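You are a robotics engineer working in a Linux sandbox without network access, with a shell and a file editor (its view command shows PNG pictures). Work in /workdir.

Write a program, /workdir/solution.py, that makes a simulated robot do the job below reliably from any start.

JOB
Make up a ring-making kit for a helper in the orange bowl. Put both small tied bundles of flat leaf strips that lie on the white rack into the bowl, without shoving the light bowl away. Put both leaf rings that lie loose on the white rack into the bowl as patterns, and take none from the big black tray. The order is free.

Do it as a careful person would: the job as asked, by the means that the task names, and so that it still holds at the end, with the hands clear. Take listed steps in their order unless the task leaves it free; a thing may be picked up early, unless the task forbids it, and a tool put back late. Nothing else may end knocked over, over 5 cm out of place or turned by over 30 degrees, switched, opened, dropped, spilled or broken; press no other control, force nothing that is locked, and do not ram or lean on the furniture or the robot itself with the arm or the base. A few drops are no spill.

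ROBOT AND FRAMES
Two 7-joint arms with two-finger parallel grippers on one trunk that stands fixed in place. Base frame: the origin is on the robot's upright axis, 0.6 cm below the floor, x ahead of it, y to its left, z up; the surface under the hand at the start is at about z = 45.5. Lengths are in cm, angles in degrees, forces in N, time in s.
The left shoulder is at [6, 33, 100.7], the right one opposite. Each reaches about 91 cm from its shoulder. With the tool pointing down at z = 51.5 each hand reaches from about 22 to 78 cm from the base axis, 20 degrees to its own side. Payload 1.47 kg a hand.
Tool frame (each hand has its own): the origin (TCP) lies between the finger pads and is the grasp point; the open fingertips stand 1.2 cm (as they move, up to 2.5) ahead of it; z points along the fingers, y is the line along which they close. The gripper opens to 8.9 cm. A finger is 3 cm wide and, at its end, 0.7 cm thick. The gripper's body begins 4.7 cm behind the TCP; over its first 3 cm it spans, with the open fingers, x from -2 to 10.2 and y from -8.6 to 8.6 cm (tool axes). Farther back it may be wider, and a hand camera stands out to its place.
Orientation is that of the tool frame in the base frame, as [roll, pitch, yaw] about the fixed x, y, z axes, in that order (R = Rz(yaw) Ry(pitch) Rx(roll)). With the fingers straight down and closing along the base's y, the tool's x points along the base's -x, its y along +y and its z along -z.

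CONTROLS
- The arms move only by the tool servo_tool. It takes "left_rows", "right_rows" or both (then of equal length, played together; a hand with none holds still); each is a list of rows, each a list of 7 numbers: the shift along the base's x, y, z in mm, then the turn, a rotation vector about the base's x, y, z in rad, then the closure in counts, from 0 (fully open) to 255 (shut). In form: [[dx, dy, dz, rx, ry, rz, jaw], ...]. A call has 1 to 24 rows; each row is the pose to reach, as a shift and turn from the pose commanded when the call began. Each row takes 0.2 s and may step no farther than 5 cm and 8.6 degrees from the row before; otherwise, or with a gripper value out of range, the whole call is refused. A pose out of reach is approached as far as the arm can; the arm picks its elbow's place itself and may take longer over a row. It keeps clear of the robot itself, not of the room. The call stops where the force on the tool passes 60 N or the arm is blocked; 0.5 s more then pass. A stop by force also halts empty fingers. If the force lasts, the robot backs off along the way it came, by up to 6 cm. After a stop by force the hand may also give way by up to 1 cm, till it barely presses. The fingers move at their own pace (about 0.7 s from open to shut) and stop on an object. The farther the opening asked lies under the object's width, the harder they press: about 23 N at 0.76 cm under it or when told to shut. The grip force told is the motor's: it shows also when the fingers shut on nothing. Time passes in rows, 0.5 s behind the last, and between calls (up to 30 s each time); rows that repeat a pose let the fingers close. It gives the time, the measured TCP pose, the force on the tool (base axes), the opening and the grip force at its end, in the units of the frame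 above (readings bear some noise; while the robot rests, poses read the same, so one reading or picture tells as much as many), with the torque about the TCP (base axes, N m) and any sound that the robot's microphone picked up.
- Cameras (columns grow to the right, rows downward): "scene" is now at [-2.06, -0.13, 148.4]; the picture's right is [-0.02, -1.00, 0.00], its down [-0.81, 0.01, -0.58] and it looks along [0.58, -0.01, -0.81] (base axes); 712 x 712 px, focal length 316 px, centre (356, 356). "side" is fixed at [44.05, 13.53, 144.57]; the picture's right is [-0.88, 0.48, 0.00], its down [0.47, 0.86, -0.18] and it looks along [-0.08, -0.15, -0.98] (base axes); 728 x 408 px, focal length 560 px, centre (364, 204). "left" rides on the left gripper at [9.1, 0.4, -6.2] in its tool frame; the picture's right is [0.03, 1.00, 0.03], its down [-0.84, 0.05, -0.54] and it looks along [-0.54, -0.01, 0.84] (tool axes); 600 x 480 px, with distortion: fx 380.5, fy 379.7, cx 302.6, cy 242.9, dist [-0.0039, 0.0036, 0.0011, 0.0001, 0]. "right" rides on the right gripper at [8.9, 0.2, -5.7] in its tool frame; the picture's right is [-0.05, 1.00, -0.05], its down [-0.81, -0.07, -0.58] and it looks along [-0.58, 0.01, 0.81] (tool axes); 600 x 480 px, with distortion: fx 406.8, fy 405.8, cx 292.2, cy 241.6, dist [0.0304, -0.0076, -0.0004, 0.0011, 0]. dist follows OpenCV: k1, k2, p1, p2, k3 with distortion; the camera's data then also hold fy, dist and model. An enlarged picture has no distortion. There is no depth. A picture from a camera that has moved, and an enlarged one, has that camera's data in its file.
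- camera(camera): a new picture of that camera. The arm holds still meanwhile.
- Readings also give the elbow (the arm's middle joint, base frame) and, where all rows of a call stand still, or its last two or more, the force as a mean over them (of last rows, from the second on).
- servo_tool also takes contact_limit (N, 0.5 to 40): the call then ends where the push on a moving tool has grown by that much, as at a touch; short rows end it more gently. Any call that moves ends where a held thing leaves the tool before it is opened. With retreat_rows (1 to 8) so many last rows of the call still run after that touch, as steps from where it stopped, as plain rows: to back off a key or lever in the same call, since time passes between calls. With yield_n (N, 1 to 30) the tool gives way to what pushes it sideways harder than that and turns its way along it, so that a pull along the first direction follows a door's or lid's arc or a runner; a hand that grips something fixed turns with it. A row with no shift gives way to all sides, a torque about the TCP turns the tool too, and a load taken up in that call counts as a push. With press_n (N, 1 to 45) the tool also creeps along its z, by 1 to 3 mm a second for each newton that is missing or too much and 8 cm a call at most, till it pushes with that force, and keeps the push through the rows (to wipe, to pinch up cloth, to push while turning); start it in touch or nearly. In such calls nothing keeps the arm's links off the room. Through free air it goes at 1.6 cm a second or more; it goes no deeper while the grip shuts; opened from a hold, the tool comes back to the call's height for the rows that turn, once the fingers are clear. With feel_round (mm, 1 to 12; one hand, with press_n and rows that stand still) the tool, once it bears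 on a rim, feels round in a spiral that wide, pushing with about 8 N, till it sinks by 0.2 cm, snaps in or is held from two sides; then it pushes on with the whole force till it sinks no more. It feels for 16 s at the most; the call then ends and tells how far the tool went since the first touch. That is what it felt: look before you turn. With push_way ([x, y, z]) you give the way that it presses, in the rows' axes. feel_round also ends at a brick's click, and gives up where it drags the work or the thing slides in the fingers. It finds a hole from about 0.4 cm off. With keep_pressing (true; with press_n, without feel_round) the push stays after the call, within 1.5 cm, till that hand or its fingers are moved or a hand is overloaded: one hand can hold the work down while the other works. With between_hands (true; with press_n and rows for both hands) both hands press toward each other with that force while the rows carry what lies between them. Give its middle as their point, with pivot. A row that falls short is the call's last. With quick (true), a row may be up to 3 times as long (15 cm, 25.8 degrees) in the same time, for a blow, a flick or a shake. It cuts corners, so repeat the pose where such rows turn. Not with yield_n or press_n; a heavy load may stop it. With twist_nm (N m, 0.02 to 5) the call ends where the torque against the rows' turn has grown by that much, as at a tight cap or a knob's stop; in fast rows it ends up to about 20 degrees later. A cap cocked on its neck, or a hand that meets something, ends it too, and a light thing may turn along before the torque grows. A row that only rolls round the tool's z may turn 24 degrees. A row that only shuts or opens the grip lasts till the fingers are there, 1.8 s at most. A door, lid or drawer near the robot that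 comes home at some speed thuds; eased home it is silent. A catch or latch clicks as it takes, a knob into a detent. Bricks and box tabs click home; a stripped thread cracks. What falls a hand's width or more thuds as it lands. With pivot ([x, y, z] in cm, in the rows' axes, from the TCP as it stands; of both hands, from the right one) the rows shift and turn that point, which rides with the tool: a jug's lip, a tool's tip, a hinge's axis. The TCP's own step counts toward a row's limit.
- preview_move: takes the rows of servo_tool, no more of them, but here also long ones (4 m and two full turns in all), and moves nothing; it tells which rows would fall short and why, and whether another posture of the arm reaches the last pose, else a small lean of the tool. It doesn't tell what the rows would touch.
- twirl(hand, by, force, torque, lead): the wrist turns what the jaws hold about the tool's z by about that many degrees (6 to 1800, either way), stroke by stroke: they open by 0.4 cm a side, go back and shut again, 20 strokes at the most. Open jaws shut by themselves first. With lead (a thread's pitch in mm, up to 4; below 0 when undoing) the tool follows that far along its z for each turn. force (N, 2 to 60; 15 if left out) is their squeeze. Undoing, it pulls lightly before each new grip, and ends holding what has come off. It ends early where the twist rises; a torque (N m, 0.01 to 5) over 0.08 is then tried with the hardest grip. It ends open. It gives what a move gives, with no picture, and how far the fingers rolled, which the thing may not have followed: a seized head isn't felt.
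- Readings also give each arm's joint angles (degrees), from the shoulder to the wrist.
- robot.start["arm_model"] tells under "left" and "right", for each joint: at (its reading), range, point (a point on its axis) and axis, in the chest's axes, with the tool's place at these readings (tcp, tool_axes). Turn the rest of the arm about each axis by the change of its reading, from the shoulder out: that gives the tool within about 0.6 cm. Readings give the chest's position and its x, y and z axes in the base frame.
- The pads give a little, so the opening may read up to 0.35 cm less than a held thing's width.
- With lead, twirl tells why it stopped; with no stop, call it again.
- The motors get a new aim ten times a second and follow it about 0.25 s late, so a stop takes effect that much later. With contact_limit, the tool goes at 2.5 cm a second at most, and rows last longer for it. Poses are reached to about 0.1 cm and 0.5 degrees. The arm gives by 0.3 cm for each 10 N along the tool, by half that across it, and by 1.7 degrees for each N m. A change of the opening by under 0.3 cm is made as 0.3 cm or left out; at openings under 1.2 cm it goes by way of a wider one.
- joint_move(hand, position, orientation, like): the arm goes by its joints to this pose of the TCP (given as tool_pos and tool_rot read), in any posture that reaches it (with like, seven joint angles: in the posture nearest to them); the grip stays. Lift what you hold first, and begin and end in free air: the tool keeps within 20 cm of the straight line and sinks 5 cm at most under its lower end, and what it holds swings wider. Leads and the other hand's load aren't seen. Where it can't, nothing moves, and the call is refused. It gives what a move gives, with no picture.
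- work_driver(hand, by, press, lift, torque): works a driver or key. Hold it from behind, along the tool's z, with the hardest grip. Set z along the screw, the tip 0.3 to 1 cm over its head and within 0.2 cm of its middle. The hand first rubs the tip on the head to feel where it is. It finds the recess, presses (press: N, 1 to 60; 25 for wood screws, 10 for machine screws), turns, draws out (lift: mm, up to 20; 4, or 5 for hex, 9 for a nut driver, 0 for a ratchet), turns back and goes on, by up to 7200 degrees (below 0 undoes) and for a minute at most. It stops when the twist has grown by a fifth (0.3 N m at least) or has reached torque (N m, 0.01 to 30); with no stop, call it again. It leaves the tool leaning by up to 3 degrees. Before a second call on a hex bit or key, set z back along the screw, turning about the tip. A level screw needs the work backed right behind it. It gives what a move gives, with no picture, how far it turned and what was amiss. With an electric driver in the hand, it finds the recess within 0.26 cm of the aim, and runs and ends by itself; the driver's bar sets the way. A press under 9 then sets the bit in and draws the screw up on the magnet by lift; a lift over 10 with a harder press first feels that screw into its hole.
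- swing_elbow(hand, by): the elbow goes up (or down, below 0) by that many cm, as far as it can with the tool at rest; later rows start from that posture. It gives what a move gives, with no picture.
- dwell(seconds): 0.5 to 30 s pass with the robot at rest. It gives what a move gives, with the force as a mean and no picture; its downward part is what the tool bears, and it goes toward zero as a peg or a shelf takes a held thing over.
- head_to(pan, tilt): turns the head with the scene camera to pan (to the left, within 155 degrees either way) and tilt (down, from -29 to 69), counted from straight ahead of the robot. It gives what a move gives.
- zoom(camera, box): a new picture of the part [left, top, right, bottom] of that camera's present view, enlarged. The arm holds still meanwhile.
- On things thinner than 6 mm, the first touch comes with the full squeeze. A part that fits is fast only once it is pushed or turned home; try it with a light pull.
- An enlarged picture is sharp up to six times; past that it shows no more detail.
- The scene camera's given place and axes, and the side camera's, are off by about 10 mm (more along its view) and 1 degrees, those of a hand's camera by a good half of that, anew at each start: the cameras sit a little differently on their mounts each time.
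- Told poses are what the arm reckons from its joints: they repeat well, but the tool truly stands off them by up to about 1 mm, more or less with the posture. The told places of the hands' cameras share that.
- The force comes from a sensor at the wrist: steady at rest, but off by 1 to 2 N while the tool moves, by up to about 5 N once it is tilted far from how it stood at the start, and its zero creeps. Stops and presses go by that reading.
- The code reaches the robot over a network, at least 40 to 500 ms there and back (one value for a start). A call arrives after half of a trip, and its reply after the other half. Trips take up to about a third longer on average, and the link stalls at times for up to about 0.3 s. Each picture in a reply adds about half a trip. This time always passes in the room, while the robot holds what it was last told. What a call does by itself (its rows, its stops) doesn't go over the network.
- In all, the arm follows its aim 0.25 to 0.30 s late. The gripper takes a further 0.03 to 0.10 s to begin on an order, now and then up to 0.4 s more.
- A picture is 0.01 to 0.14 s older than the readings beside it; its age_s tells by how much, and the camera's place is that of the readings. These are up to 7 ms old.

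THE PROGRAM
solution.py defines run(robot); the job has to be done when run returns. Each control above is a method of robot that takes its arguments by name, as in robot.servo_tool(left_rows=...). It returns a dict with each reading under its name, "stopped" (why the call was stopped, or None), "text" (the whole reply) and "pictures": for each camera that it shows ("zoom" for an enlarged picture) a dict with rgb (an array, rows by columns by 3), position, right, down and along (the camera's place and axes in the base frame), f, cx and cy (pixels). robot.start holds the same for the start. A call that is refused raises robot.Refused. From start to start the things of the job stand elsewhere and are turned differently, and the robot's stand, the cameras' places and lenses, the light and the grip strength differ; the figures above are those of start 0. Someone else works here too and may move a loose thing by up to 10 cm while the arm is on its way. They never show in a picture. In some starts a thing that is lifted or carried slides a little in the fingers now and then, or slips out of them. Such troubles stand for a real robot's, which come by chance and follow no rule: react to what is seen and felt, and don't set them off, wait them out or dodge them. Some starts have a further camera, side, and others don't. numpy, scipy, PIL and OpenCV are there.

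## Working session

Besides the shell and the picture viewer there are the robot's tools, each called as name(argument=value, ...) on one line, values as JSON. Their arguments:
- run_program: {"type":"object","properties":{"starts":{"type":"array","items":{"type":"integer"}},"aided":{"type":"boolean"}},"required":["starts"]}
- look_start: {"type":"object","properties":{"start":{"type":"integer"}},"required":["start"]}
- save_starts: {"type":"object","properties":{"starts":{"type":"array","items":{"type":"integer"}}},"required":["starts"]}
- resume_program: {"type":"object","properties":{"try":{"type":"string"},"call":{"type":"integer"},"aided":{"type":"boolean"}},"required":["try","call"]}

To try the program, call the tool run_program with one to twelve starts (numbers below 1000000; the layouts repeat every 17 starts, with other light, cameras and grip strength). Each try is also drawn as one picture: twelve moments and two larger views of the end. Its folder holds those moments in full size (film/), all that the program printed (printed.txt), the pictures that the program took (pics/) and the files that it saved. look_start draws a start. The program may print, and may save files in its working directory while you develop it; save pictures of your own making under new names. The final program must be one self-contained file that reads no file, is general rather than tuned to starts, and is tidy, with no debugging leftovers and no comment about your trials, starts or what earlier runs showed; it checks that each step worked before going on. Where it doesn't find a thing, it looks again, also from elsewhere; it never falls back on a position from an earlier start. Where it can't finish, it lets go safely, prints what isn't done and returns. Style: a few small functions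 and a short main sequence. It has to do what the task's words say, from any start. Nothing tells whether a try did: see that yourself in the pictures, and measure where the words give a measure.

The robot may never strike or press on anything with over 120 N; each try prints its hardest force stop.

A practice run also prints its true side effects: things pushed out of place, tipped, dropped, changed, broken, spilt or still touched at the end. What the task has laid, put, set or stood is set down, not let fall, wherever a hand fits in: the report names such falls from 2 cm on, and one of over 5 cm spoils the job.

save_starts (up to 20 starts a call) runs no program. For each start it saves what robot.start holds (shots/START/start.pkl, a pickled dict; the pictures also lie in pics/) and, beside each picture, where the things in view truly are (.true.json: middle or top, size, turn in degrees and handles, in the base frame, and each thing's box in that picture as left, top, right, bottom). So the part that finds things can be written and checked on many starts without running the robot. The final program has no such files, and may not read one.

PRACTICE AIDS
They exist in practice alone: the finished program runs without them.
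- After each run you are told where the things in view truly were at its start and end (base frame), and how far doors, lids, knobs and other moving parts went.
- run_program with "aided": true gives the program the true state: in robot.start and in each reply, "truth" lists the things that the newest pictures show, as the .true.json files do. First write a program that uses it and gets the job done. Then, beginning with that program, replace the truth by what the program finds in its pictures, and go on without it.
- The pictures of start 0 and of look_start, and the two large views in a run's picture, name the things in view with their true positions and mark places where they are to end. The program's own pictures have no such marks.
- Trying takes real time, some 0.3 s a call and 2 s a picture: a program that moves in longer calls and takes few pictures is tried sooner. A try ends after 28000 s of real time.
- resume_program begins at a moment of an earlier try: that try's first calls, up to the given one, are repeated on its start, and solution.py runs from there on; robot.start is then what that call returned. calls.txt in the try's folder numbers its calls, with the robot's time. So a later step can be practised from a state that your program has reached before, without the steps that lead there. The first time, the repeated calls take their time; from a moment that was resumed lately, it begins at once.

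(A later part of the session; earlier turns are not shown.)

```bash
cd /workdir && ls runs && cat dev/main.py
```

```text
002_start10
004_start0
005_start0
006_start0
007_start0
008_start0
008_start10
008_start8
009_start0
009_start10
009_start8
010_start1
010_start11
010_start13
010_start15
010_start16
010_start2
010_start3
010_start4
010_start5
010_start7
011_start0
012_start0
013_start24
013_start25
013_start27
"""Put the two loose leaf rings and the two tied strip bundles into the orange bowl.

Lengths are in cm and angles in degrees, in the base frame. A tool pose is
[x, y, z, heading, roll, pitch]: heading is where the hand's camera stands out to,
roll tilts the closing line, and pitch swings the fingers toward the heading.
"""
import contextlib
import copy
import itertools
from dataclasses import dataclass, replace

import cv2
import numpy as np
from scipy import ndimage
from scipy.optimize import least_squares, minimize
from scipy.spatial.transform import Rotation

UP = np.array([0.0, 0.0, 1.0])
FULL_OPENING = 8.89
HOVER = 6.5  # how far before a grip the hand takes its last look
CAMERA_ON_TOOL, CAMERA_AIM = np.array([9.0, 0.0, -6.0]), 24.0  # aimed a little beside the fingers
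SURVEY_HEIGHT = 39.0
# Camera place and aim, from the bowl toward the rack's back and toward the tray, and the wrist's twist.
SURVEY = [((3, -6), (2, -7), 80), ((-2, 0), (0, -2), 130), ((-2, 11), (0, 8), 95), ((0, 23), (2, 20), 60),
          ((6, 33), (7, 24), 110), ((12, 22), (12, 20), 135), ((12, 7), (12, 4), 100),
          ((22, 10), (26, 13), 55), ((25, 21), (30, 19), 45), ((22, 33), (27, 23), 70)]
# Length, width and height of the things, for a bowl of 10 cm radius.
SIZES = {"ring": np.array([4.0, 4.0, 3.35]), "bundle": np.array([16.8, 3.65, 2.65])}
SHAPES = {"ring": np.array([(np.cos(a), np.sin(a), z) for a in np.arange(18) * np.pi / 9 for z in (-1, 1)]),
          "bundle": np.array(list(itertools.product(np.linspace(-1, 1, 25), (-1, 0, 1), (-1, 1))))}
# The bowl's inside: radii as shares of the rim's radius, and heights as shares of the rim's height.
BOWL_PROFILE = (0.39, 0.53, 0.68, 0.74, 0.96), (0.115, 0.185, 0.28, 0.345, 1.0)
GRIP = {"ring": 0.8, "bundle": 0.5}  # the opening to ask for, as a share of the width; rings are soft
HOPELESS = 40  # the cost from which on a pose is not tried
WANTED, ROUNDS = 2, 12  # things of each kind; picks to try at most


class Trouble(Exception):
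    """A step did not work out."""


class OutOfReach(Trouble):
    """This hand finds no way to a thing."""


# ---------------------------------------------------------------- geometry

def unit(degrees):
    return np.array([np.cos(np.radians(degrees)), np.sin(np.radians(degrees)), 0.0])


def bearing(vector):
    return np.degrees(np.arctan2(vector[..., 1], vector[..., 0]))


def wrap(degrees):
    return (degrees + 180) % 360 - 180


def turn(angles):
    return Rotation.from_euler("ZXY", np.asarray(angles) * [1, 1, -1], degrees=True).as_matrix()


def angles_of(turns):
    return Rotation.from_matrix(turns).as_euler("ZXY", degrees=True) * [1, 1, -1]


def tool_axes(pose):
    return turn(pose[..., 3:]) * [1, -1, -1]


def tip_lead(opening):
    """How far the fingertips stand ahead of the TCP."""
    return np.interp(opening, [0, 2, 3.7, 5.4, 6.8, 8.9], [2.45, 2.5, 2.4, 2.2, 1.9, 1.2])


def lattice(*axes):
    return np.stack(np.meshgrid(*axes, indexing="ij"), -1).reshape(-1, len(axes))


# ---------------------------------------------------------------- pictures

class View:
    """A picture without lens distortion, with the pose of its camera."""

    def __init__(self, picture):
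        self.lens = np.array([[picture["f"], 0, picture["cx"]],
                              [0, picture.get("fy", picture["f"]), picture["cy"]], [0, 0, 1.0]])
        distortion = np.array(picture.get("dist", np.zeros(5)), float)
        rgb = np.ascontiguousarray(picture["rgb"], np.uint8)
        self.rgb = cv2.undistort(rgb, self.lens, distortion)
        self.valid = cv2.undistort(np.full(rgb.shape[:2], 255, np.uint8), self.lens, distortion) // 255
        self.told_eye = np.array(picture["position"], float)
        self.told_turn = Rotation.from_matrix(np.array([picture[k] for k in ("right", "down", "along")]).T)
        self.remount(np.zeros(6))

    def remount(self, error):
        self.eye = self.told_eye + self.told_turn.apply(error[:3])
        self.axes = (self.told_turn * Rotation.from_rotvec(error[3:], degrees=True)).as_matrix()

    def mask_fingers(self, pose, opening):
        for side in (-1, 1):
            corners = [[x, side * (opening / 2 + y), tip_lead(opening) - back] for x in (-1.8, 1.8)
                       for y, back in ((-0.4, -0.4), (1.2, -0.4), (1.9, 3.5), (4, 5), (-0.4, 5))]
            pixels = self.project(pose[:3] + corners @ tool_axes(pose).T)
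            cv2.fillConvexPoly(self.valid, cv2.convexHull(pixels.astype(np.int32)), 0)

    def white(self):
        """The colour cast, from the palest pixels."""
        pixels = self.rgb[self.rgb.max(2) < 250].astype(float)
        pale = np.median(pixels[pixels.min(1) >= np.percentile(pixels.min(1), 92)], 0) + 1
        return pale / pale.mean()

    def classify(self, white):
        rgb = cv2.GaussianBlur((self.rgb / white).astype(np.float32), (0, 0), 0.9)
        red, green, blue = cv2.split(rgb)
        hue, saturation, value = cv2.split(cv2.cvtColor(rgb, cv2.COLOR_RGB2HSV))
        self.greenness = (green - 0.75 * red - 0.25 * blue) / (green + 15)
        self.redness = red - green
        self.orange = (hue > 12) & (hue < 52) & (saturation > 0.55) & (value > 55)
        self.light = np.log(rgb.mean(2) + 20)
        self.layers = np.dstack([np.clip(self.greenness, 0, 0.13), self.valid])

    def discount_bowl(self, bowl):
        """Inside the rim, where the light turns leaves brown, count what is not orange as leaf."""
        rim = bowl.top + SHAPES["ring"] * [bowl.radius - 0.4, bowl.radius - 0.4, 0]
        inside = filled(self.project(rim), self.valid.shape) > 0
        if np.sum(inside & self.orange) > 100:
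            share = self.redness[inside] / np.median(self.redness[inside & self.orange])
            self.layers[inside, 0] = np.clip(0.2 * (0.7 - share), 0, 0.11)

    def project(self, points):
        pixels = (points - self.eye) @ self.axes @ self.lens.T
        return pixels[..., :2] / np.maximum(pixels[..., 2:], 0.3)

    def rays(self, pixels):
        rays = np.c_[pixels, np.ones(len(pixels))] @ np.linalg.inv(self.lens).T @ self.axes.T
        return rays / np.linalg.norm(rays, axis=1, keepdims=True)

    def on_level(self, pixels, z):
        rays = self.rays(pixels)
        return self.eye + rays * ((z - self.eye[2]) / np.minimum(rays[:, 2], -0.05))[:, None]

    def level_map(self, z):
        """The homography from x, y at height z to pixels."""
        return self.lens @ self.axes.T @ np.c_[np.eye(3)[:, :2], z * UP - self.eye]


def sample(image, pixels):
    return cv2.remap(np.asarray(image, np.float32), pixels.astype(np.float32), None, cv2.INTER_LINEAR)


def filled(pixels, shape):
    """A mask of the convex hull of some pixels."""
    return cv2.fillConvexPoly(np.zeros(shape, np.uint8), cv2.convexHull((16 * pixels).astype(np.int32)), 1, shift=4)


def blend(views, images, points):
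    """The mean of the views' images at a grid of points."""
    total = count = 0
    for view, image in zip(views, images):
        pixels = view.project(points)
        seen = sample(view.valid, pixels)
        total, count = total + seen * sample(image, pixels), count + seen
    return total / np.maximum(count, min(len(views), 1.5))


def level_grid(centre, reach, cell, heading=0.0):
    """Points round a centre; the first index runs along the heading, the second to its left."""
    steps = np.arange(-round(reach / cell), round(reach / cell) + 1) * cell
    return centre + steps[:, None, None] * unit(heading) + steps[None, :, None] * unit(heading + 90)


def mount_error(views):
    """The shift and turn of a hand's camera that make its pictures agree with one another."""
    sift = cv2.SIFT_create(2500, contrastThreshold=0.015)
    found = [(v, *sift.detectAndCompute(cv2.cvtColor(v.rgb, cv2.COLOR_RGB2GRAY), v.valid)) for v in views]
    pairs = []
    for (a, keys_a, looks_a), (b, keys_b, looks_b) in itertools.combinations(found, 2):
        if 4 < np.linalg.norm(a.eye - b.eye) < 28 and min(len(keys_a), len(keys_b)) > 10:
            matches = [keys_a[m.queryIdx].pt + keys_b[m.trainIdx].pt
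                       for m, other in cv2.BFMatcher().knnMatch(looks_a, looks_b, k=2)
                       if m.distance < 0.75 * other.distance]
            pairs.append((a, b, np.reshape(matches, (-1, 4))))

    def misses(error):
        for view in views:
            view.remount(error)
        out = [0.5 * error]
        for a, b, pixels in pairs:
            normals = np.cross(a.rays(pixels[:, :2]), b.eye - a.eye)
            out.append(400 * np.sum(normals * b.rays(pixels[:, 2:]), 1) / np.linalg.norm(normals, axis=1))
        return np.concatenate(out)

    error = np.zeros(6)
    for scale in (8, 3, 1):
        error = least_squares(misses, error, loss="cauchy", f_scale=scale).x
    return error


# ---------------------------------------------------------------- the bowl and the workplace

@dataclass
class Bowl:
    top: np.ndarray  # the middle of the rim
    radius: float


def orange_outlines(view):
    mask = cv2.morphologyEx(view.orange.astype(np.uint8), cv2.MORPH_OPEN, np.ones((3, 3)))
    return [c[:, 0] for c in cv2.findContours(mask, cv2.RETR_EXTERNAL, cv2.CHAIN_APPROX_NONE)[0] if len(c) > 60]


def spot_bowl(view, z):
    """The roundest orange patch of a bowl's size in a head picture, put at height z."""
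    best, best_fill = None, 0.65
    for outline in orange_outlines(view):
        flat = view.on_level(outline, z)[:, :2].astype(np.float32)
        centre, radius = cv2.minEnclosingCircle(flat)
        fill = cv2.contourArea(flat) / (np.pi * radius ** 2)
        if 6.5 < radius < 13 and np.hypot(*centre) < 100 and fill > best_fill:
            best, best_fill = Bowl(np.r_[centre, z], radius), fill
    return best


def back_of(bowl, heading):
    """The direction along the tray's rim that leads away from the robot."""
    along = unit(heading + 90)
    return along if along @ bowl.top > 0 else -along


def spot_tray(view, bowl):
    """A point on the tray's near rim, and the heading across it: a long dark band
    with the pale rack before it and nothing but leaves behind it."""
    cell, reach = 0.5, 70
    grey = view.greenness < 0.05
    bright = np.percentile(sample(view.light, view.project(level_grid(bowl.top, 22, cell))), 93)
    cues = [grey & (view.light > bright - 0.5) & (view.greenness > -0.04), grey & (view.light < bright - 0.7),
            np.clip((view.greenness - 0.035) / 0.08, 0, 1)]
    across, gaps = np.arange(0, reach, cell), np.arange(14, 44, cell)

    def band(cue, start, end):
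        return np.array([cue[(across >= gap + start) & (across < gap + end)].mean() for gap in gaps])

    best = (-np.inf, None, None)
    for heading in range(0, 360, 2):
        along = np.arange(-8, 36, cell)[:, None] * back_of(bowl, heading)
        pixels = view.project(bowl.top + across[:, None, None] * unit(heading) + along)
        pale, dark, leaf = (sample(cue, pixels).mean(1) for cue in cues)
        score = band(pale, -9, -3) * band(dark, 0, 1) * np.maximum(band(leaf - 3 * pale, 2, 26), 0) ** 2
        if score.max() > best[0]:
            best = (score.max(), bowl.top + gaps[np.argmax(score)] * unit(heading), heading)
    return best[1:]


def fit_bowl(views, guess, known_size=False):
    """The rim's circle from the edges of the orange patches; None if too little of it shows."""
    edges = []
    for view in views:
        inner = cv2.erode(view.valid, np.ones((7, 7)), borderValue=0)
        patches = [o for o in orange_outlines(view) if cv2.contourArea(o) > 1500 and
                   np.linalg.norm(view.on_level(o, guess.top[2]).mean(0) - guess.top) < 18]
        if patches:
            pixels = np.concatenate(patches)
            hull = cv2.polylines(np.zeros_like(inner), [cv2.convexHull(pixels)], True, 1, 5)
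            edges.append((view, pixels[(inner * hull)[pixels[:, 1], pixels[:, 0]] > 0]))
    if sum(len(pixels) for _, pixels in edges) < 80:
        return None
    start = np.r_[guess.top, guess.radius]

    def spokes(free):
        circle = np.r_[free, start[len(free):]]
        return np.concatenate([v.on_level(pixels, circle[2]) for v, pixels in edges]) - circle[:3], circle

    def misses(free):
        lines, circle = spokes(free)
        return np.linalg.norm(lines, axis=1) - circle[3]

    free = start[:2 if known_size else 4]
    for scale in (3, 0.6, 0.15):
        free = least_squares(misses, free, loss="cauchy", f_scale=scale).x
    lines, circle = spokes(free)
    arc = 10 * len(np.unique(bearing(lines[abs(misses(free)) < 0.35]) // 10))
    return Bowl(circle[:3], circle[3]) if arc >= 100 and 7 < circle[3] < 13 else None


def rack_height(views, centre, bowl):
    """The level under the bowl's rim at which the rack's bars coincide in all views."""
    bars = [v.light - cv2.GaussianBlur(v.light, (0, 0), 10) for v in views]
    levels = bowl.top[2] - np.arange(3.5, 10, 0.08)
    return max(levels, key=lambda z: np.var(blend(views, bars, level_grid(np.r_[centre[:2], z], 12, 0.2))))


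def stereo_heights(view, others, floor):
    """The height of what each pixel of the halved view shows; NaN where the others don't confirm it."""
    def halved(image):
        return cv2.resize(image.astype(np.float32), None, fx=0.5, fy=0.5, interpolation=cv2.INTER_AREA)

    def mean(image):
        return cv2.blur(image, (5, 5))

    half = np.array([[0.5, 0, -0.25], [0, 0.5, -0.25], [0, 0, 1]])
    own = halved(view.light) - 4
    own_mean, own_spread = mean(own), mean(own * own) - mean(own) ** 2
    layers = [(other, halved(other.light) - 4, halved(other.valid)) for other in others]
    best, heights = np.full_like(own, 0.6), np.full_like(own, np.nan)
    for z in floor + SURVEY_HEIGHT - 1 / np.linspace(1 / (SURVEY_HEIGHT + 1), 1 / (SURVEY_HEIGHT - 19), 100):
        first = second = np.zeros_like(own)
        for other, *images in layers:
            warp = half @ other.level_map(z) @ np.linalg.inv(half @ view.level_map(z))
            light, seen = (cv2.warpPerspective(image, warp, own.shape[::-1], flags=cv2.INTER_LINEAR | cv2.WARP_INVERSE_MAP)
                           for image in images)
            level = mean(light)
            likeness = 2 * (mean(light * own) - level * own_mean) / (mean(light * light) - level ** 2 + own_spread + 1e-4)
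            likeness *= mean(seen) > 0.99
            first, second = np.maximum(first, likeness), np.maximum(second, np.minimum(first, likeness))
        score = mean(first + second) / 2 + (0.15 if abs(z - floor) < 0.4 else 0)
        heights[score > best] = z
        best = np.maximum(best, score)
    return np.where(mean(halved(view.valid)) > 0.99, heights, np.nan)


def point_cloud(views, floor):
< truncated lines 351-745 >
...target - eye) @ turn(np.outer(headings, [1, 0, 0]))
        poses = np.c_[np.tile(eye, (len(headings), 1)), headings, np.degrees(np.arctan2(along[:, 1], -along[:, 2])),
                      CAMERA_AIM + np.degrees(np.arcsin(along[:, 0]))]
        poses[:, :3] -= tool_axes(poses) @ CAMERA_ON_TOOL
        self.go(poses[np.argmin(self.strain(poses) + 0.2 * np.arange(len(poses)))], opening=FULL_OPENING)
        return self.picture()

    def survey(self, outlooks):
        """Take pictures from several places; the first time, calibrate the camera on them."""
        views = [self.look(*outlook) for outlook in outlooks]
        if self.mount is None:
            self.mount, self.white = mount_error(views), np.median([view.white() for view in views], 0)
            for view in views:
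                view.remount(self.mount)
                view.classify(self.white)
        return views


# ---------------------------------------------------------------- planning

def route(arm, site, goal, shape):
    """The stops of the lowest way over the rack on which the hand and its load stay clear."""
    start, end = arm.unwound([goal])
    depth = np.r_[((end - start)[:3] @ site.back) * site.back, (end - start)[3:] / 2]
    enough = min(1, site.clearance(np.array([start, end]), shape).min()) - 0.1
    for rise, via in itertools.product((0, 1.5, 3, 5, 9, 14), ((start + end) / 2, end - depth, start + depth)):
        stops = np.array([start, via, end])
        stops[:, 2] = np.maximum(stops[:, 2], min(start[2], end[2]) + rise)
        if site.clearance(steps(stops, 1.5), shape).min() > enough:
            return [*stops, end]
    raise OutOfReach(f"the {arm.side} hand's way is barred")


def best_way(arm, site, poses, costs, hovers, shape):
    """The index of the cheapest pose that the arm can get to, and the stops up to the place over it."""
    costs = costs + arm.strain(poses) + arm.strain(hovers) / 2
    for _ in range(10):
        best = np.argmin(costs)
        if not costs[best] < HOPELESS:
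            break
        dbg("plan", poses[best].round(1), "cost", costs[best].round(2), "strain", arm.strain(poses[best]).round(2), "twist", arm.twist(poses[best]).round()) #DBG
        with contextlib.suppress(OutOfReach):
            stops = route(arm, site, hovers[best], shape)
            if arm.can_go([*stops, poses[best]]):
                return best, stops
        costs += 3 * (abs(wrap(poses[:, 3] - poses[best, 3])) < 25) * (np.linalg.norm(poses[:, 4:] - poses[best, 4:], axis=1) < 8)
        costs[best] = np.inf
    raise OutOfReach("no clear way for this hand")


def crowding(clearance):
    return np.where(clearance < 0.25, np.inf, 4 * np.maximum(1.4 - clearance, 0) ** 2)


def grips(thing, angles):
    """For some tool angles, the poses that straddle a thing with the fingertips just off
    what it rests on, and the openings for them."""
    poses = np.c_[np.tile(thing.centre, (len(angles), 1)), angles]
    axes = tool_axes(poses)
    openings = np.ptp(axes[..., 1] @ thing.points().T, axis=1) + 1.25
    lowest = 2.4 * axes[:, 2, 2] - 1.5 * abs(axes[:, 2, 0]) - (openings / 2 + 0.7) * abs(axes[:, 2, 1])
    wanted = (0.9 if thing.kind == "ring" else 0.5) - thing.size[2] / 2
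    return backed_off(poses, (lowest - wanted) / axes[:, 2, 2]), openings


def plan_grip(arm, site, thing):
    """Tool angles, opening and way for taking a thing without touching its neighbours."""
    spins = (0, 180) if thing.kind == "bundle" else (90, 270) if thing.angles[1] else np.arange(0, 360, 15)
    angles = lattice(thing.angles[0] + spins, np.arange(-24, 25, 4), np.arange(-36, 43, 6))
    poses, openings = grips(thing, angles)
    costs = (angles[:, 1] / 14) ** 2 + (angles[:, 2] / 22) ** 2
    for i in np.flatnonzero(arm.strain(poses) < HOPELESS):
        costs[i] += crowding(site.clearance(backed_off(poses[i], [0, 2, 4, HOVER]), hand_shape(openings[i])).min())
    best, stops = best_way(arm, site, poses, costs, backed_off(poses, 2 * HOVER), hand_shape(FULL_OPENING))
    dbg("grip clearance", site.clearance(backed_off(poses[best], [0, 2, 4, HOVER]), hand_shape(openings[best])).round(2), "opening", openings[best].round(2)) #DBG
    return angles[best], openings[best], stops


def plan_next(arm, site):
    """The next thing that this hand can take, and its grip: the rings from far to near, since they
    go under the bundles, then the bundles from near to far, which makes room beside the tray."""
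    loose = [thing for thing in site.things if not site.contains(thing)]
    if not loose:
        raise Trouble(f"no further {site.missing()[0]} shows on the rack")
    for thing in sorted(loose, key=lambda t: site.from_bowl(t.centre) * (-1 if t.kind == "ring" else 1)):
        with contextlib.suppress(OutOfReach):
            return thing, *plan_grip(arm, site.without(thing), thing)
    raise OutOfReach(f"the {arm.side} hand has no clear way to what is left")


def ring_slots(site, ring, toward):
    """Places with their costs: best on the bowl's bottom, to either side of a heading from its middle."""
    for share, side in lattice((0.8, 1.15, 1.7), np.arange(-180, 180, 12)):
        centre = site.bowl.top + share * ring.size[0] * unit(toward + side)
        slot = replace(ring, centre=centre).resting(site, site.things)
        for spin in range(0, 360, 15):
            yield replace(slot, angles=ring.angles + [spin, 0, 0]), abs(abs(side) - 48) / 25


def bundle_slots(site, bundle, toward):
    """Places with their costs: beside the bowl's middle, one end at the foot of the wall
    and the other, best toward a heading, over the rings and on the rim."""
    length, width, height = bundle.size
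    for turned, side, gap in lattice(np.arange(-180, 180, 5), (-1, 1), np.arange(1, 3, 0.2)):
        foot, rim = np.sqrt(np.maximum((np.array([0.77, 0.96]) * site.bowl.radius) ** 2 - (gap + width) ** 2, 1))
        slope, heading = np.arctan(0.565 * (site.bowl.top[2] - site.floor) / (foot + rim)), toward + turned
        ahead = (length * np.cos(slope) - height * np.sin(slope)) / 2 - foot
        slot = replace(bundle, centre=site.bowl.top + ahead * unit(heading) + side * (gap + width / 2) * unit(heading + 90),
                       angles=np.array([heading, 0, np.degrees(slope)])).resting(site, site.things)
        for angles in (slot.angles, slot.angles * [1, 1, -1] + [180, 0, 0]):
            yield replace(slot, angles=angles), gap + abs(turned) / 90 + np.linalg.norm(slot.centre - bundle.centre) / 20


@dataclass
class Load:
    """A thing in the fingers, by how it lay and the pose in which it was taken."""
    thing: Thing
    pose: np.ndarray

    def shape(self):
        held = (self.thing.points() - self.pose[:3]) @ tool_axes(self.pose)
        return np.concatenate([hand_shape(self.thing.size[1]), held])

    def poses_for(self, slots, slack):
        """The poses that bring it to the slots. With slack, the tool stands up by so many degrees."""
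        angles = angles_of(turn([slot.angles for slot in slots]) @ turn(self.thing.angles).T @ turn(self.pose[3:]))
        eased = np.clip(angles, np.negative(slack), slack)
        poses = np.c_[[slot.centre for slot in slots], angles - eased]
        poses[:, :3] -= tool_axes(poses) @ ((self.thing.centre - self.pose[:3]) @ tool_axes(self.pose))
        poses[:, 2] += 0.25 + self.thing.size[1] / 2 * np.radians(np.linalg.norm(eased, axis=1))
        return poses


def carrying_lift(site, thing):
    """How far a thing has to rise to pass over the bowl's rim."""
    return max(site.bowl.top[2] + 1.6 - thing.points()[:, 2].min(), 1)


def plan_release(arm, site, load):
    """The pose in the bowl for what the hand holds, the way there, and the thing as it will lie."""
    toward = bearing(site.bowl.top - arm.shoulder) - 100 * arm.sign
    slots_for, slack = (ring_slots, (0, 10, 14)) if load.thing.kind == "ring" else (bundle_slots, (0, 18, 0))
    slots, costs = zip(*slots_for(site, load.thing, toward))
    poses, slots = np.r_[load.poses_for(slots, 0), load.poses_for(slots, slack)], 2 * slots
    heights = np.array([slot.centre[2] for slot in slots])
    costs = (np.r_[costs, np.add(costs, 0.6)] + 3 * (heights - heights.min()) + (poses[:, 5] / 45) ** 2
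             + abs(arm.twist(poses) - arm.twist(arm.pose)) / 150
             + crowding(site.clearance(poses, hand_shape(load.thing.size[1] + 0.7))))
    hovers = poses + np.outer([carrying_lift(site, slot) for slot in slots], [0, 0, 1, 0, 0, 0])
    best, stops = best_way(arm, site, poses, costs, hovers, load.shape())
    dbg("release", (slots[best].centre - site.bowl.top).round(2), slots[best].angles.round(), "toward", toward.round(), "clear", site.clearance(poses[best:best+1], hand_shape(load.thing.size[1] + 0.7)).round(2)) #DBG
    return poses[best], stops, slots[best]


# ---------------------------------------------------------------- the job

def pick(arm, site, thing, angles, opening, stops):
    """Close the fingers on a thing, checking twice on the way down that it still lies there."""
    site.things.remove(thing)
    arm.go(*stops, opening=opening)
    for distance, limits in ((HOVER, {}), (0, {"contact_limit": 4})):
        view, bowl = arm.picture(), site.bowl
        site.follow_bowl([view])
        seen = settle([view], site, thing)
        dbg_thing("close look", seen) #DBG
        if seen.score < 0.45 or max(np.linalg.norm([seen.centre - thing.centre, site.bowl.top - bowl.top], axis=1)) > 1.2:
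            raise Trouble(f"the {thing.kind} or the bowl is no longer where it was")
        arm.go(backed_off(grips(seen, angles[None])[0][0], distance), **limits)
    arm.set_fingers(seen.size[1] * GRIP[thing.kind])
    if not arm.holds() or arm.read("opening") > opening - 0.5:
        arm.set_fingers(opening)
        raise Trouble(f"the fingers got no proper hold of the {thing.kind}")
    if thing.kind == "bundle" and arm.read("opening") < seen.size[1:].mean():
        seen = replace(seen, size=seen.size[[0, 2, 1]]).resting(site)  # it lies on its narrow side
    return Load(seen, arm.pose)


def carry(arm, site, load):
    """Bring the load over its place in the bowl, as the bowl stands on arrival."""
    arm.go(raised(arm.pose, arm.pose[2] + carrying_lift(site, load.thing)), step=1.5)
    dbg_look(arm, "lifted") #DBG
    for _ in range(4):
        pose, stops, slot = plan_release(arm, site, load)
        arm.go(*stops, step=3)
        if not arm.holds():
            raise Trouble(f"the {slot.kind} has left the fingers")
        bowl = site.bowl
        if not site.follow_bowl([arm.picture()]):
            arm.withdraw(arm.pose[2] + 16)
            site.follow_bowl([arm.picture()])
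            arm.go(stops[-1] + [0, 0, 1, 0, 0, 0], step=3)
        dbg_truth(arm, "over bowl") #DBG
        shift = site.bowl.top - bowl.top
        if np.linalg.norm(shift) < 1:
            return pose + np.r_[shift, 0, 0, 0], replace(slot, centre=slot.centre + shift)
    raise Trouble("the bowl does not stay in its place")


def set_down(arm, pose, width):
    """Lower the load to a pose, or till it touches just over it, let go and draw the hand out."""
    try:
        arm.go(pose, contact_limit=3)
    except Trouble:
        if not arm.holds() or np.linalg.norm(arm.pose[:3] - pose[:3]) > 2.5:
            raise
    dbg_look(arm, "lowered") #DBG
    arm.set_fingers(max(width, arm.read("opening")) + 0.7)
    arm.go(backed_off(arm.pose, 4), step=1)
    arm.withdraw(pose[2] + 12)


def check_bowl(arm, site, laid):
    """See from two sides that a thing lies in the bowl, and note how it and its like have settled."""
    views = [arm.look(site.bowl.top + 25 * UP + shift * site.back, site.bowl.top - 3 * UP, 100) for shift in (-7, 7)]
    site.follow_bowl(views)
    site.things.append(laid)
    for thing in site.in_bowl(laid.kind)[::-1]:
        site.things.remove(thing)
        seen = settle(views, site, thing, propped=thing.kind == "bundle")
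        dbg_thing("in bowl", seen) #DBG
        if seen.score < 0.4:
            raise Trouble(f"a {thing.kind} does not show where it was laid")
        site.things.append(seen)


def transfer(arm, site):
    """Move one thing into the bowl; if that fails with the thing in hand, put it back."""
    load = pick(arm, site, *plan_next(arm, site))
    try:
        pose, laid = carry(arm, site, load)
        set_down(arm, pose, laid.size[1])
    except Trouble:
        if arm.holds():
            arm.withdraw(site.floor + 15)
            arm.go(*route(arm, site, backed_off(load.pose, HOVER), load.shape()), step=3)
            set_down(arm, load.pose, load.thing.size[1])
        raise
    check_bowl(arm, site, laid)


def find_workplace(robot):
    """The bowl and the tray's rim, roughly, from the head camera."""
    for pan in (None, 0, 35, -35, 70, -70):
        if pan is not None:
            robot.head_to(pan=pan, tilt=60)
        view = View(robot.camera(camera="scene")["pictures"]["scene"])
        view.classify(view.white())
        bowl = spot_bowl(view, 49)
        if bowl:
            return bowl, *spot_tray(view, bowl)
    raise Trouble("no orange bowl is in sight")


def outlooks(bowl, heading, shift=(0, 0)):
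    """The camera's places and aims for a survey of the rack between the bowl and the tray."""
    ways, foot = np.array([back_of(bowl, heading), unit(heading)]), bowl.top - 0.65 * bowl.radius * UP
    return [(foot + np.add(eye, shift) @ ways + SURVEY_HEIGHT * UP, foot + aim @ ways, twist) for eye, aim, twist in SURVEY]


def fill_bowl(arms, site):
    """Move the things one by one. After any trouble, survey anew, from slightly different places."""
    bowl = site.bowl
    for attempt in range(ROUNDS):
        try:
            if site.missing():
                transfer(arms[0], site)
        except Trouble as trouble:
            print("Looking again:", trouble)
            arms[0].withdraw(site.floor + 24)
            if isinstance(trouble, OutOfReach) and np.linalg.norm(site.bowl.top - arms[1].shoulder) < 86:
                arms[0].park()
                arms.reverse()
            site.update(arms[0].survey(outlooks(bowl, site.heading, 3 * unit(137 * attempt)[:2])))
            dbg_site(site, arms[0]) #DBG


def run(robot):
    robot = dbg_start(robot) #DBG
    arms, site = [Arm(robot, "left"), Arm(robot, "right")], None
    try:
        for arm in arms:
            arm.park()
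        bowl, rim, heading = find_workplace(robot)
        survey = outlooks(bowl, heading)
        arms.sort(key=lambda arm: max(np.linalg.norm(aim - arm.shoulder) for _, aim, _ in survey[-2:]))
        site = Site(arms[0].survey(survey), bowl, rim, heading)
        dbg_site(site, arms[0]) #DBG
        fill_bowl(arms, site)
    except (Trouble, robot.Refused) as trouble:
        print("Stopping:", trouble)
        if site:
            arms[0].let_go(site.floor)
    missing = site.missing() if site else WANTED * list(SIZES)
    print(f"Not in the bowl: {', '.join(missing)}." if missing else "Both rings and both bundles are in the bowl.")
```

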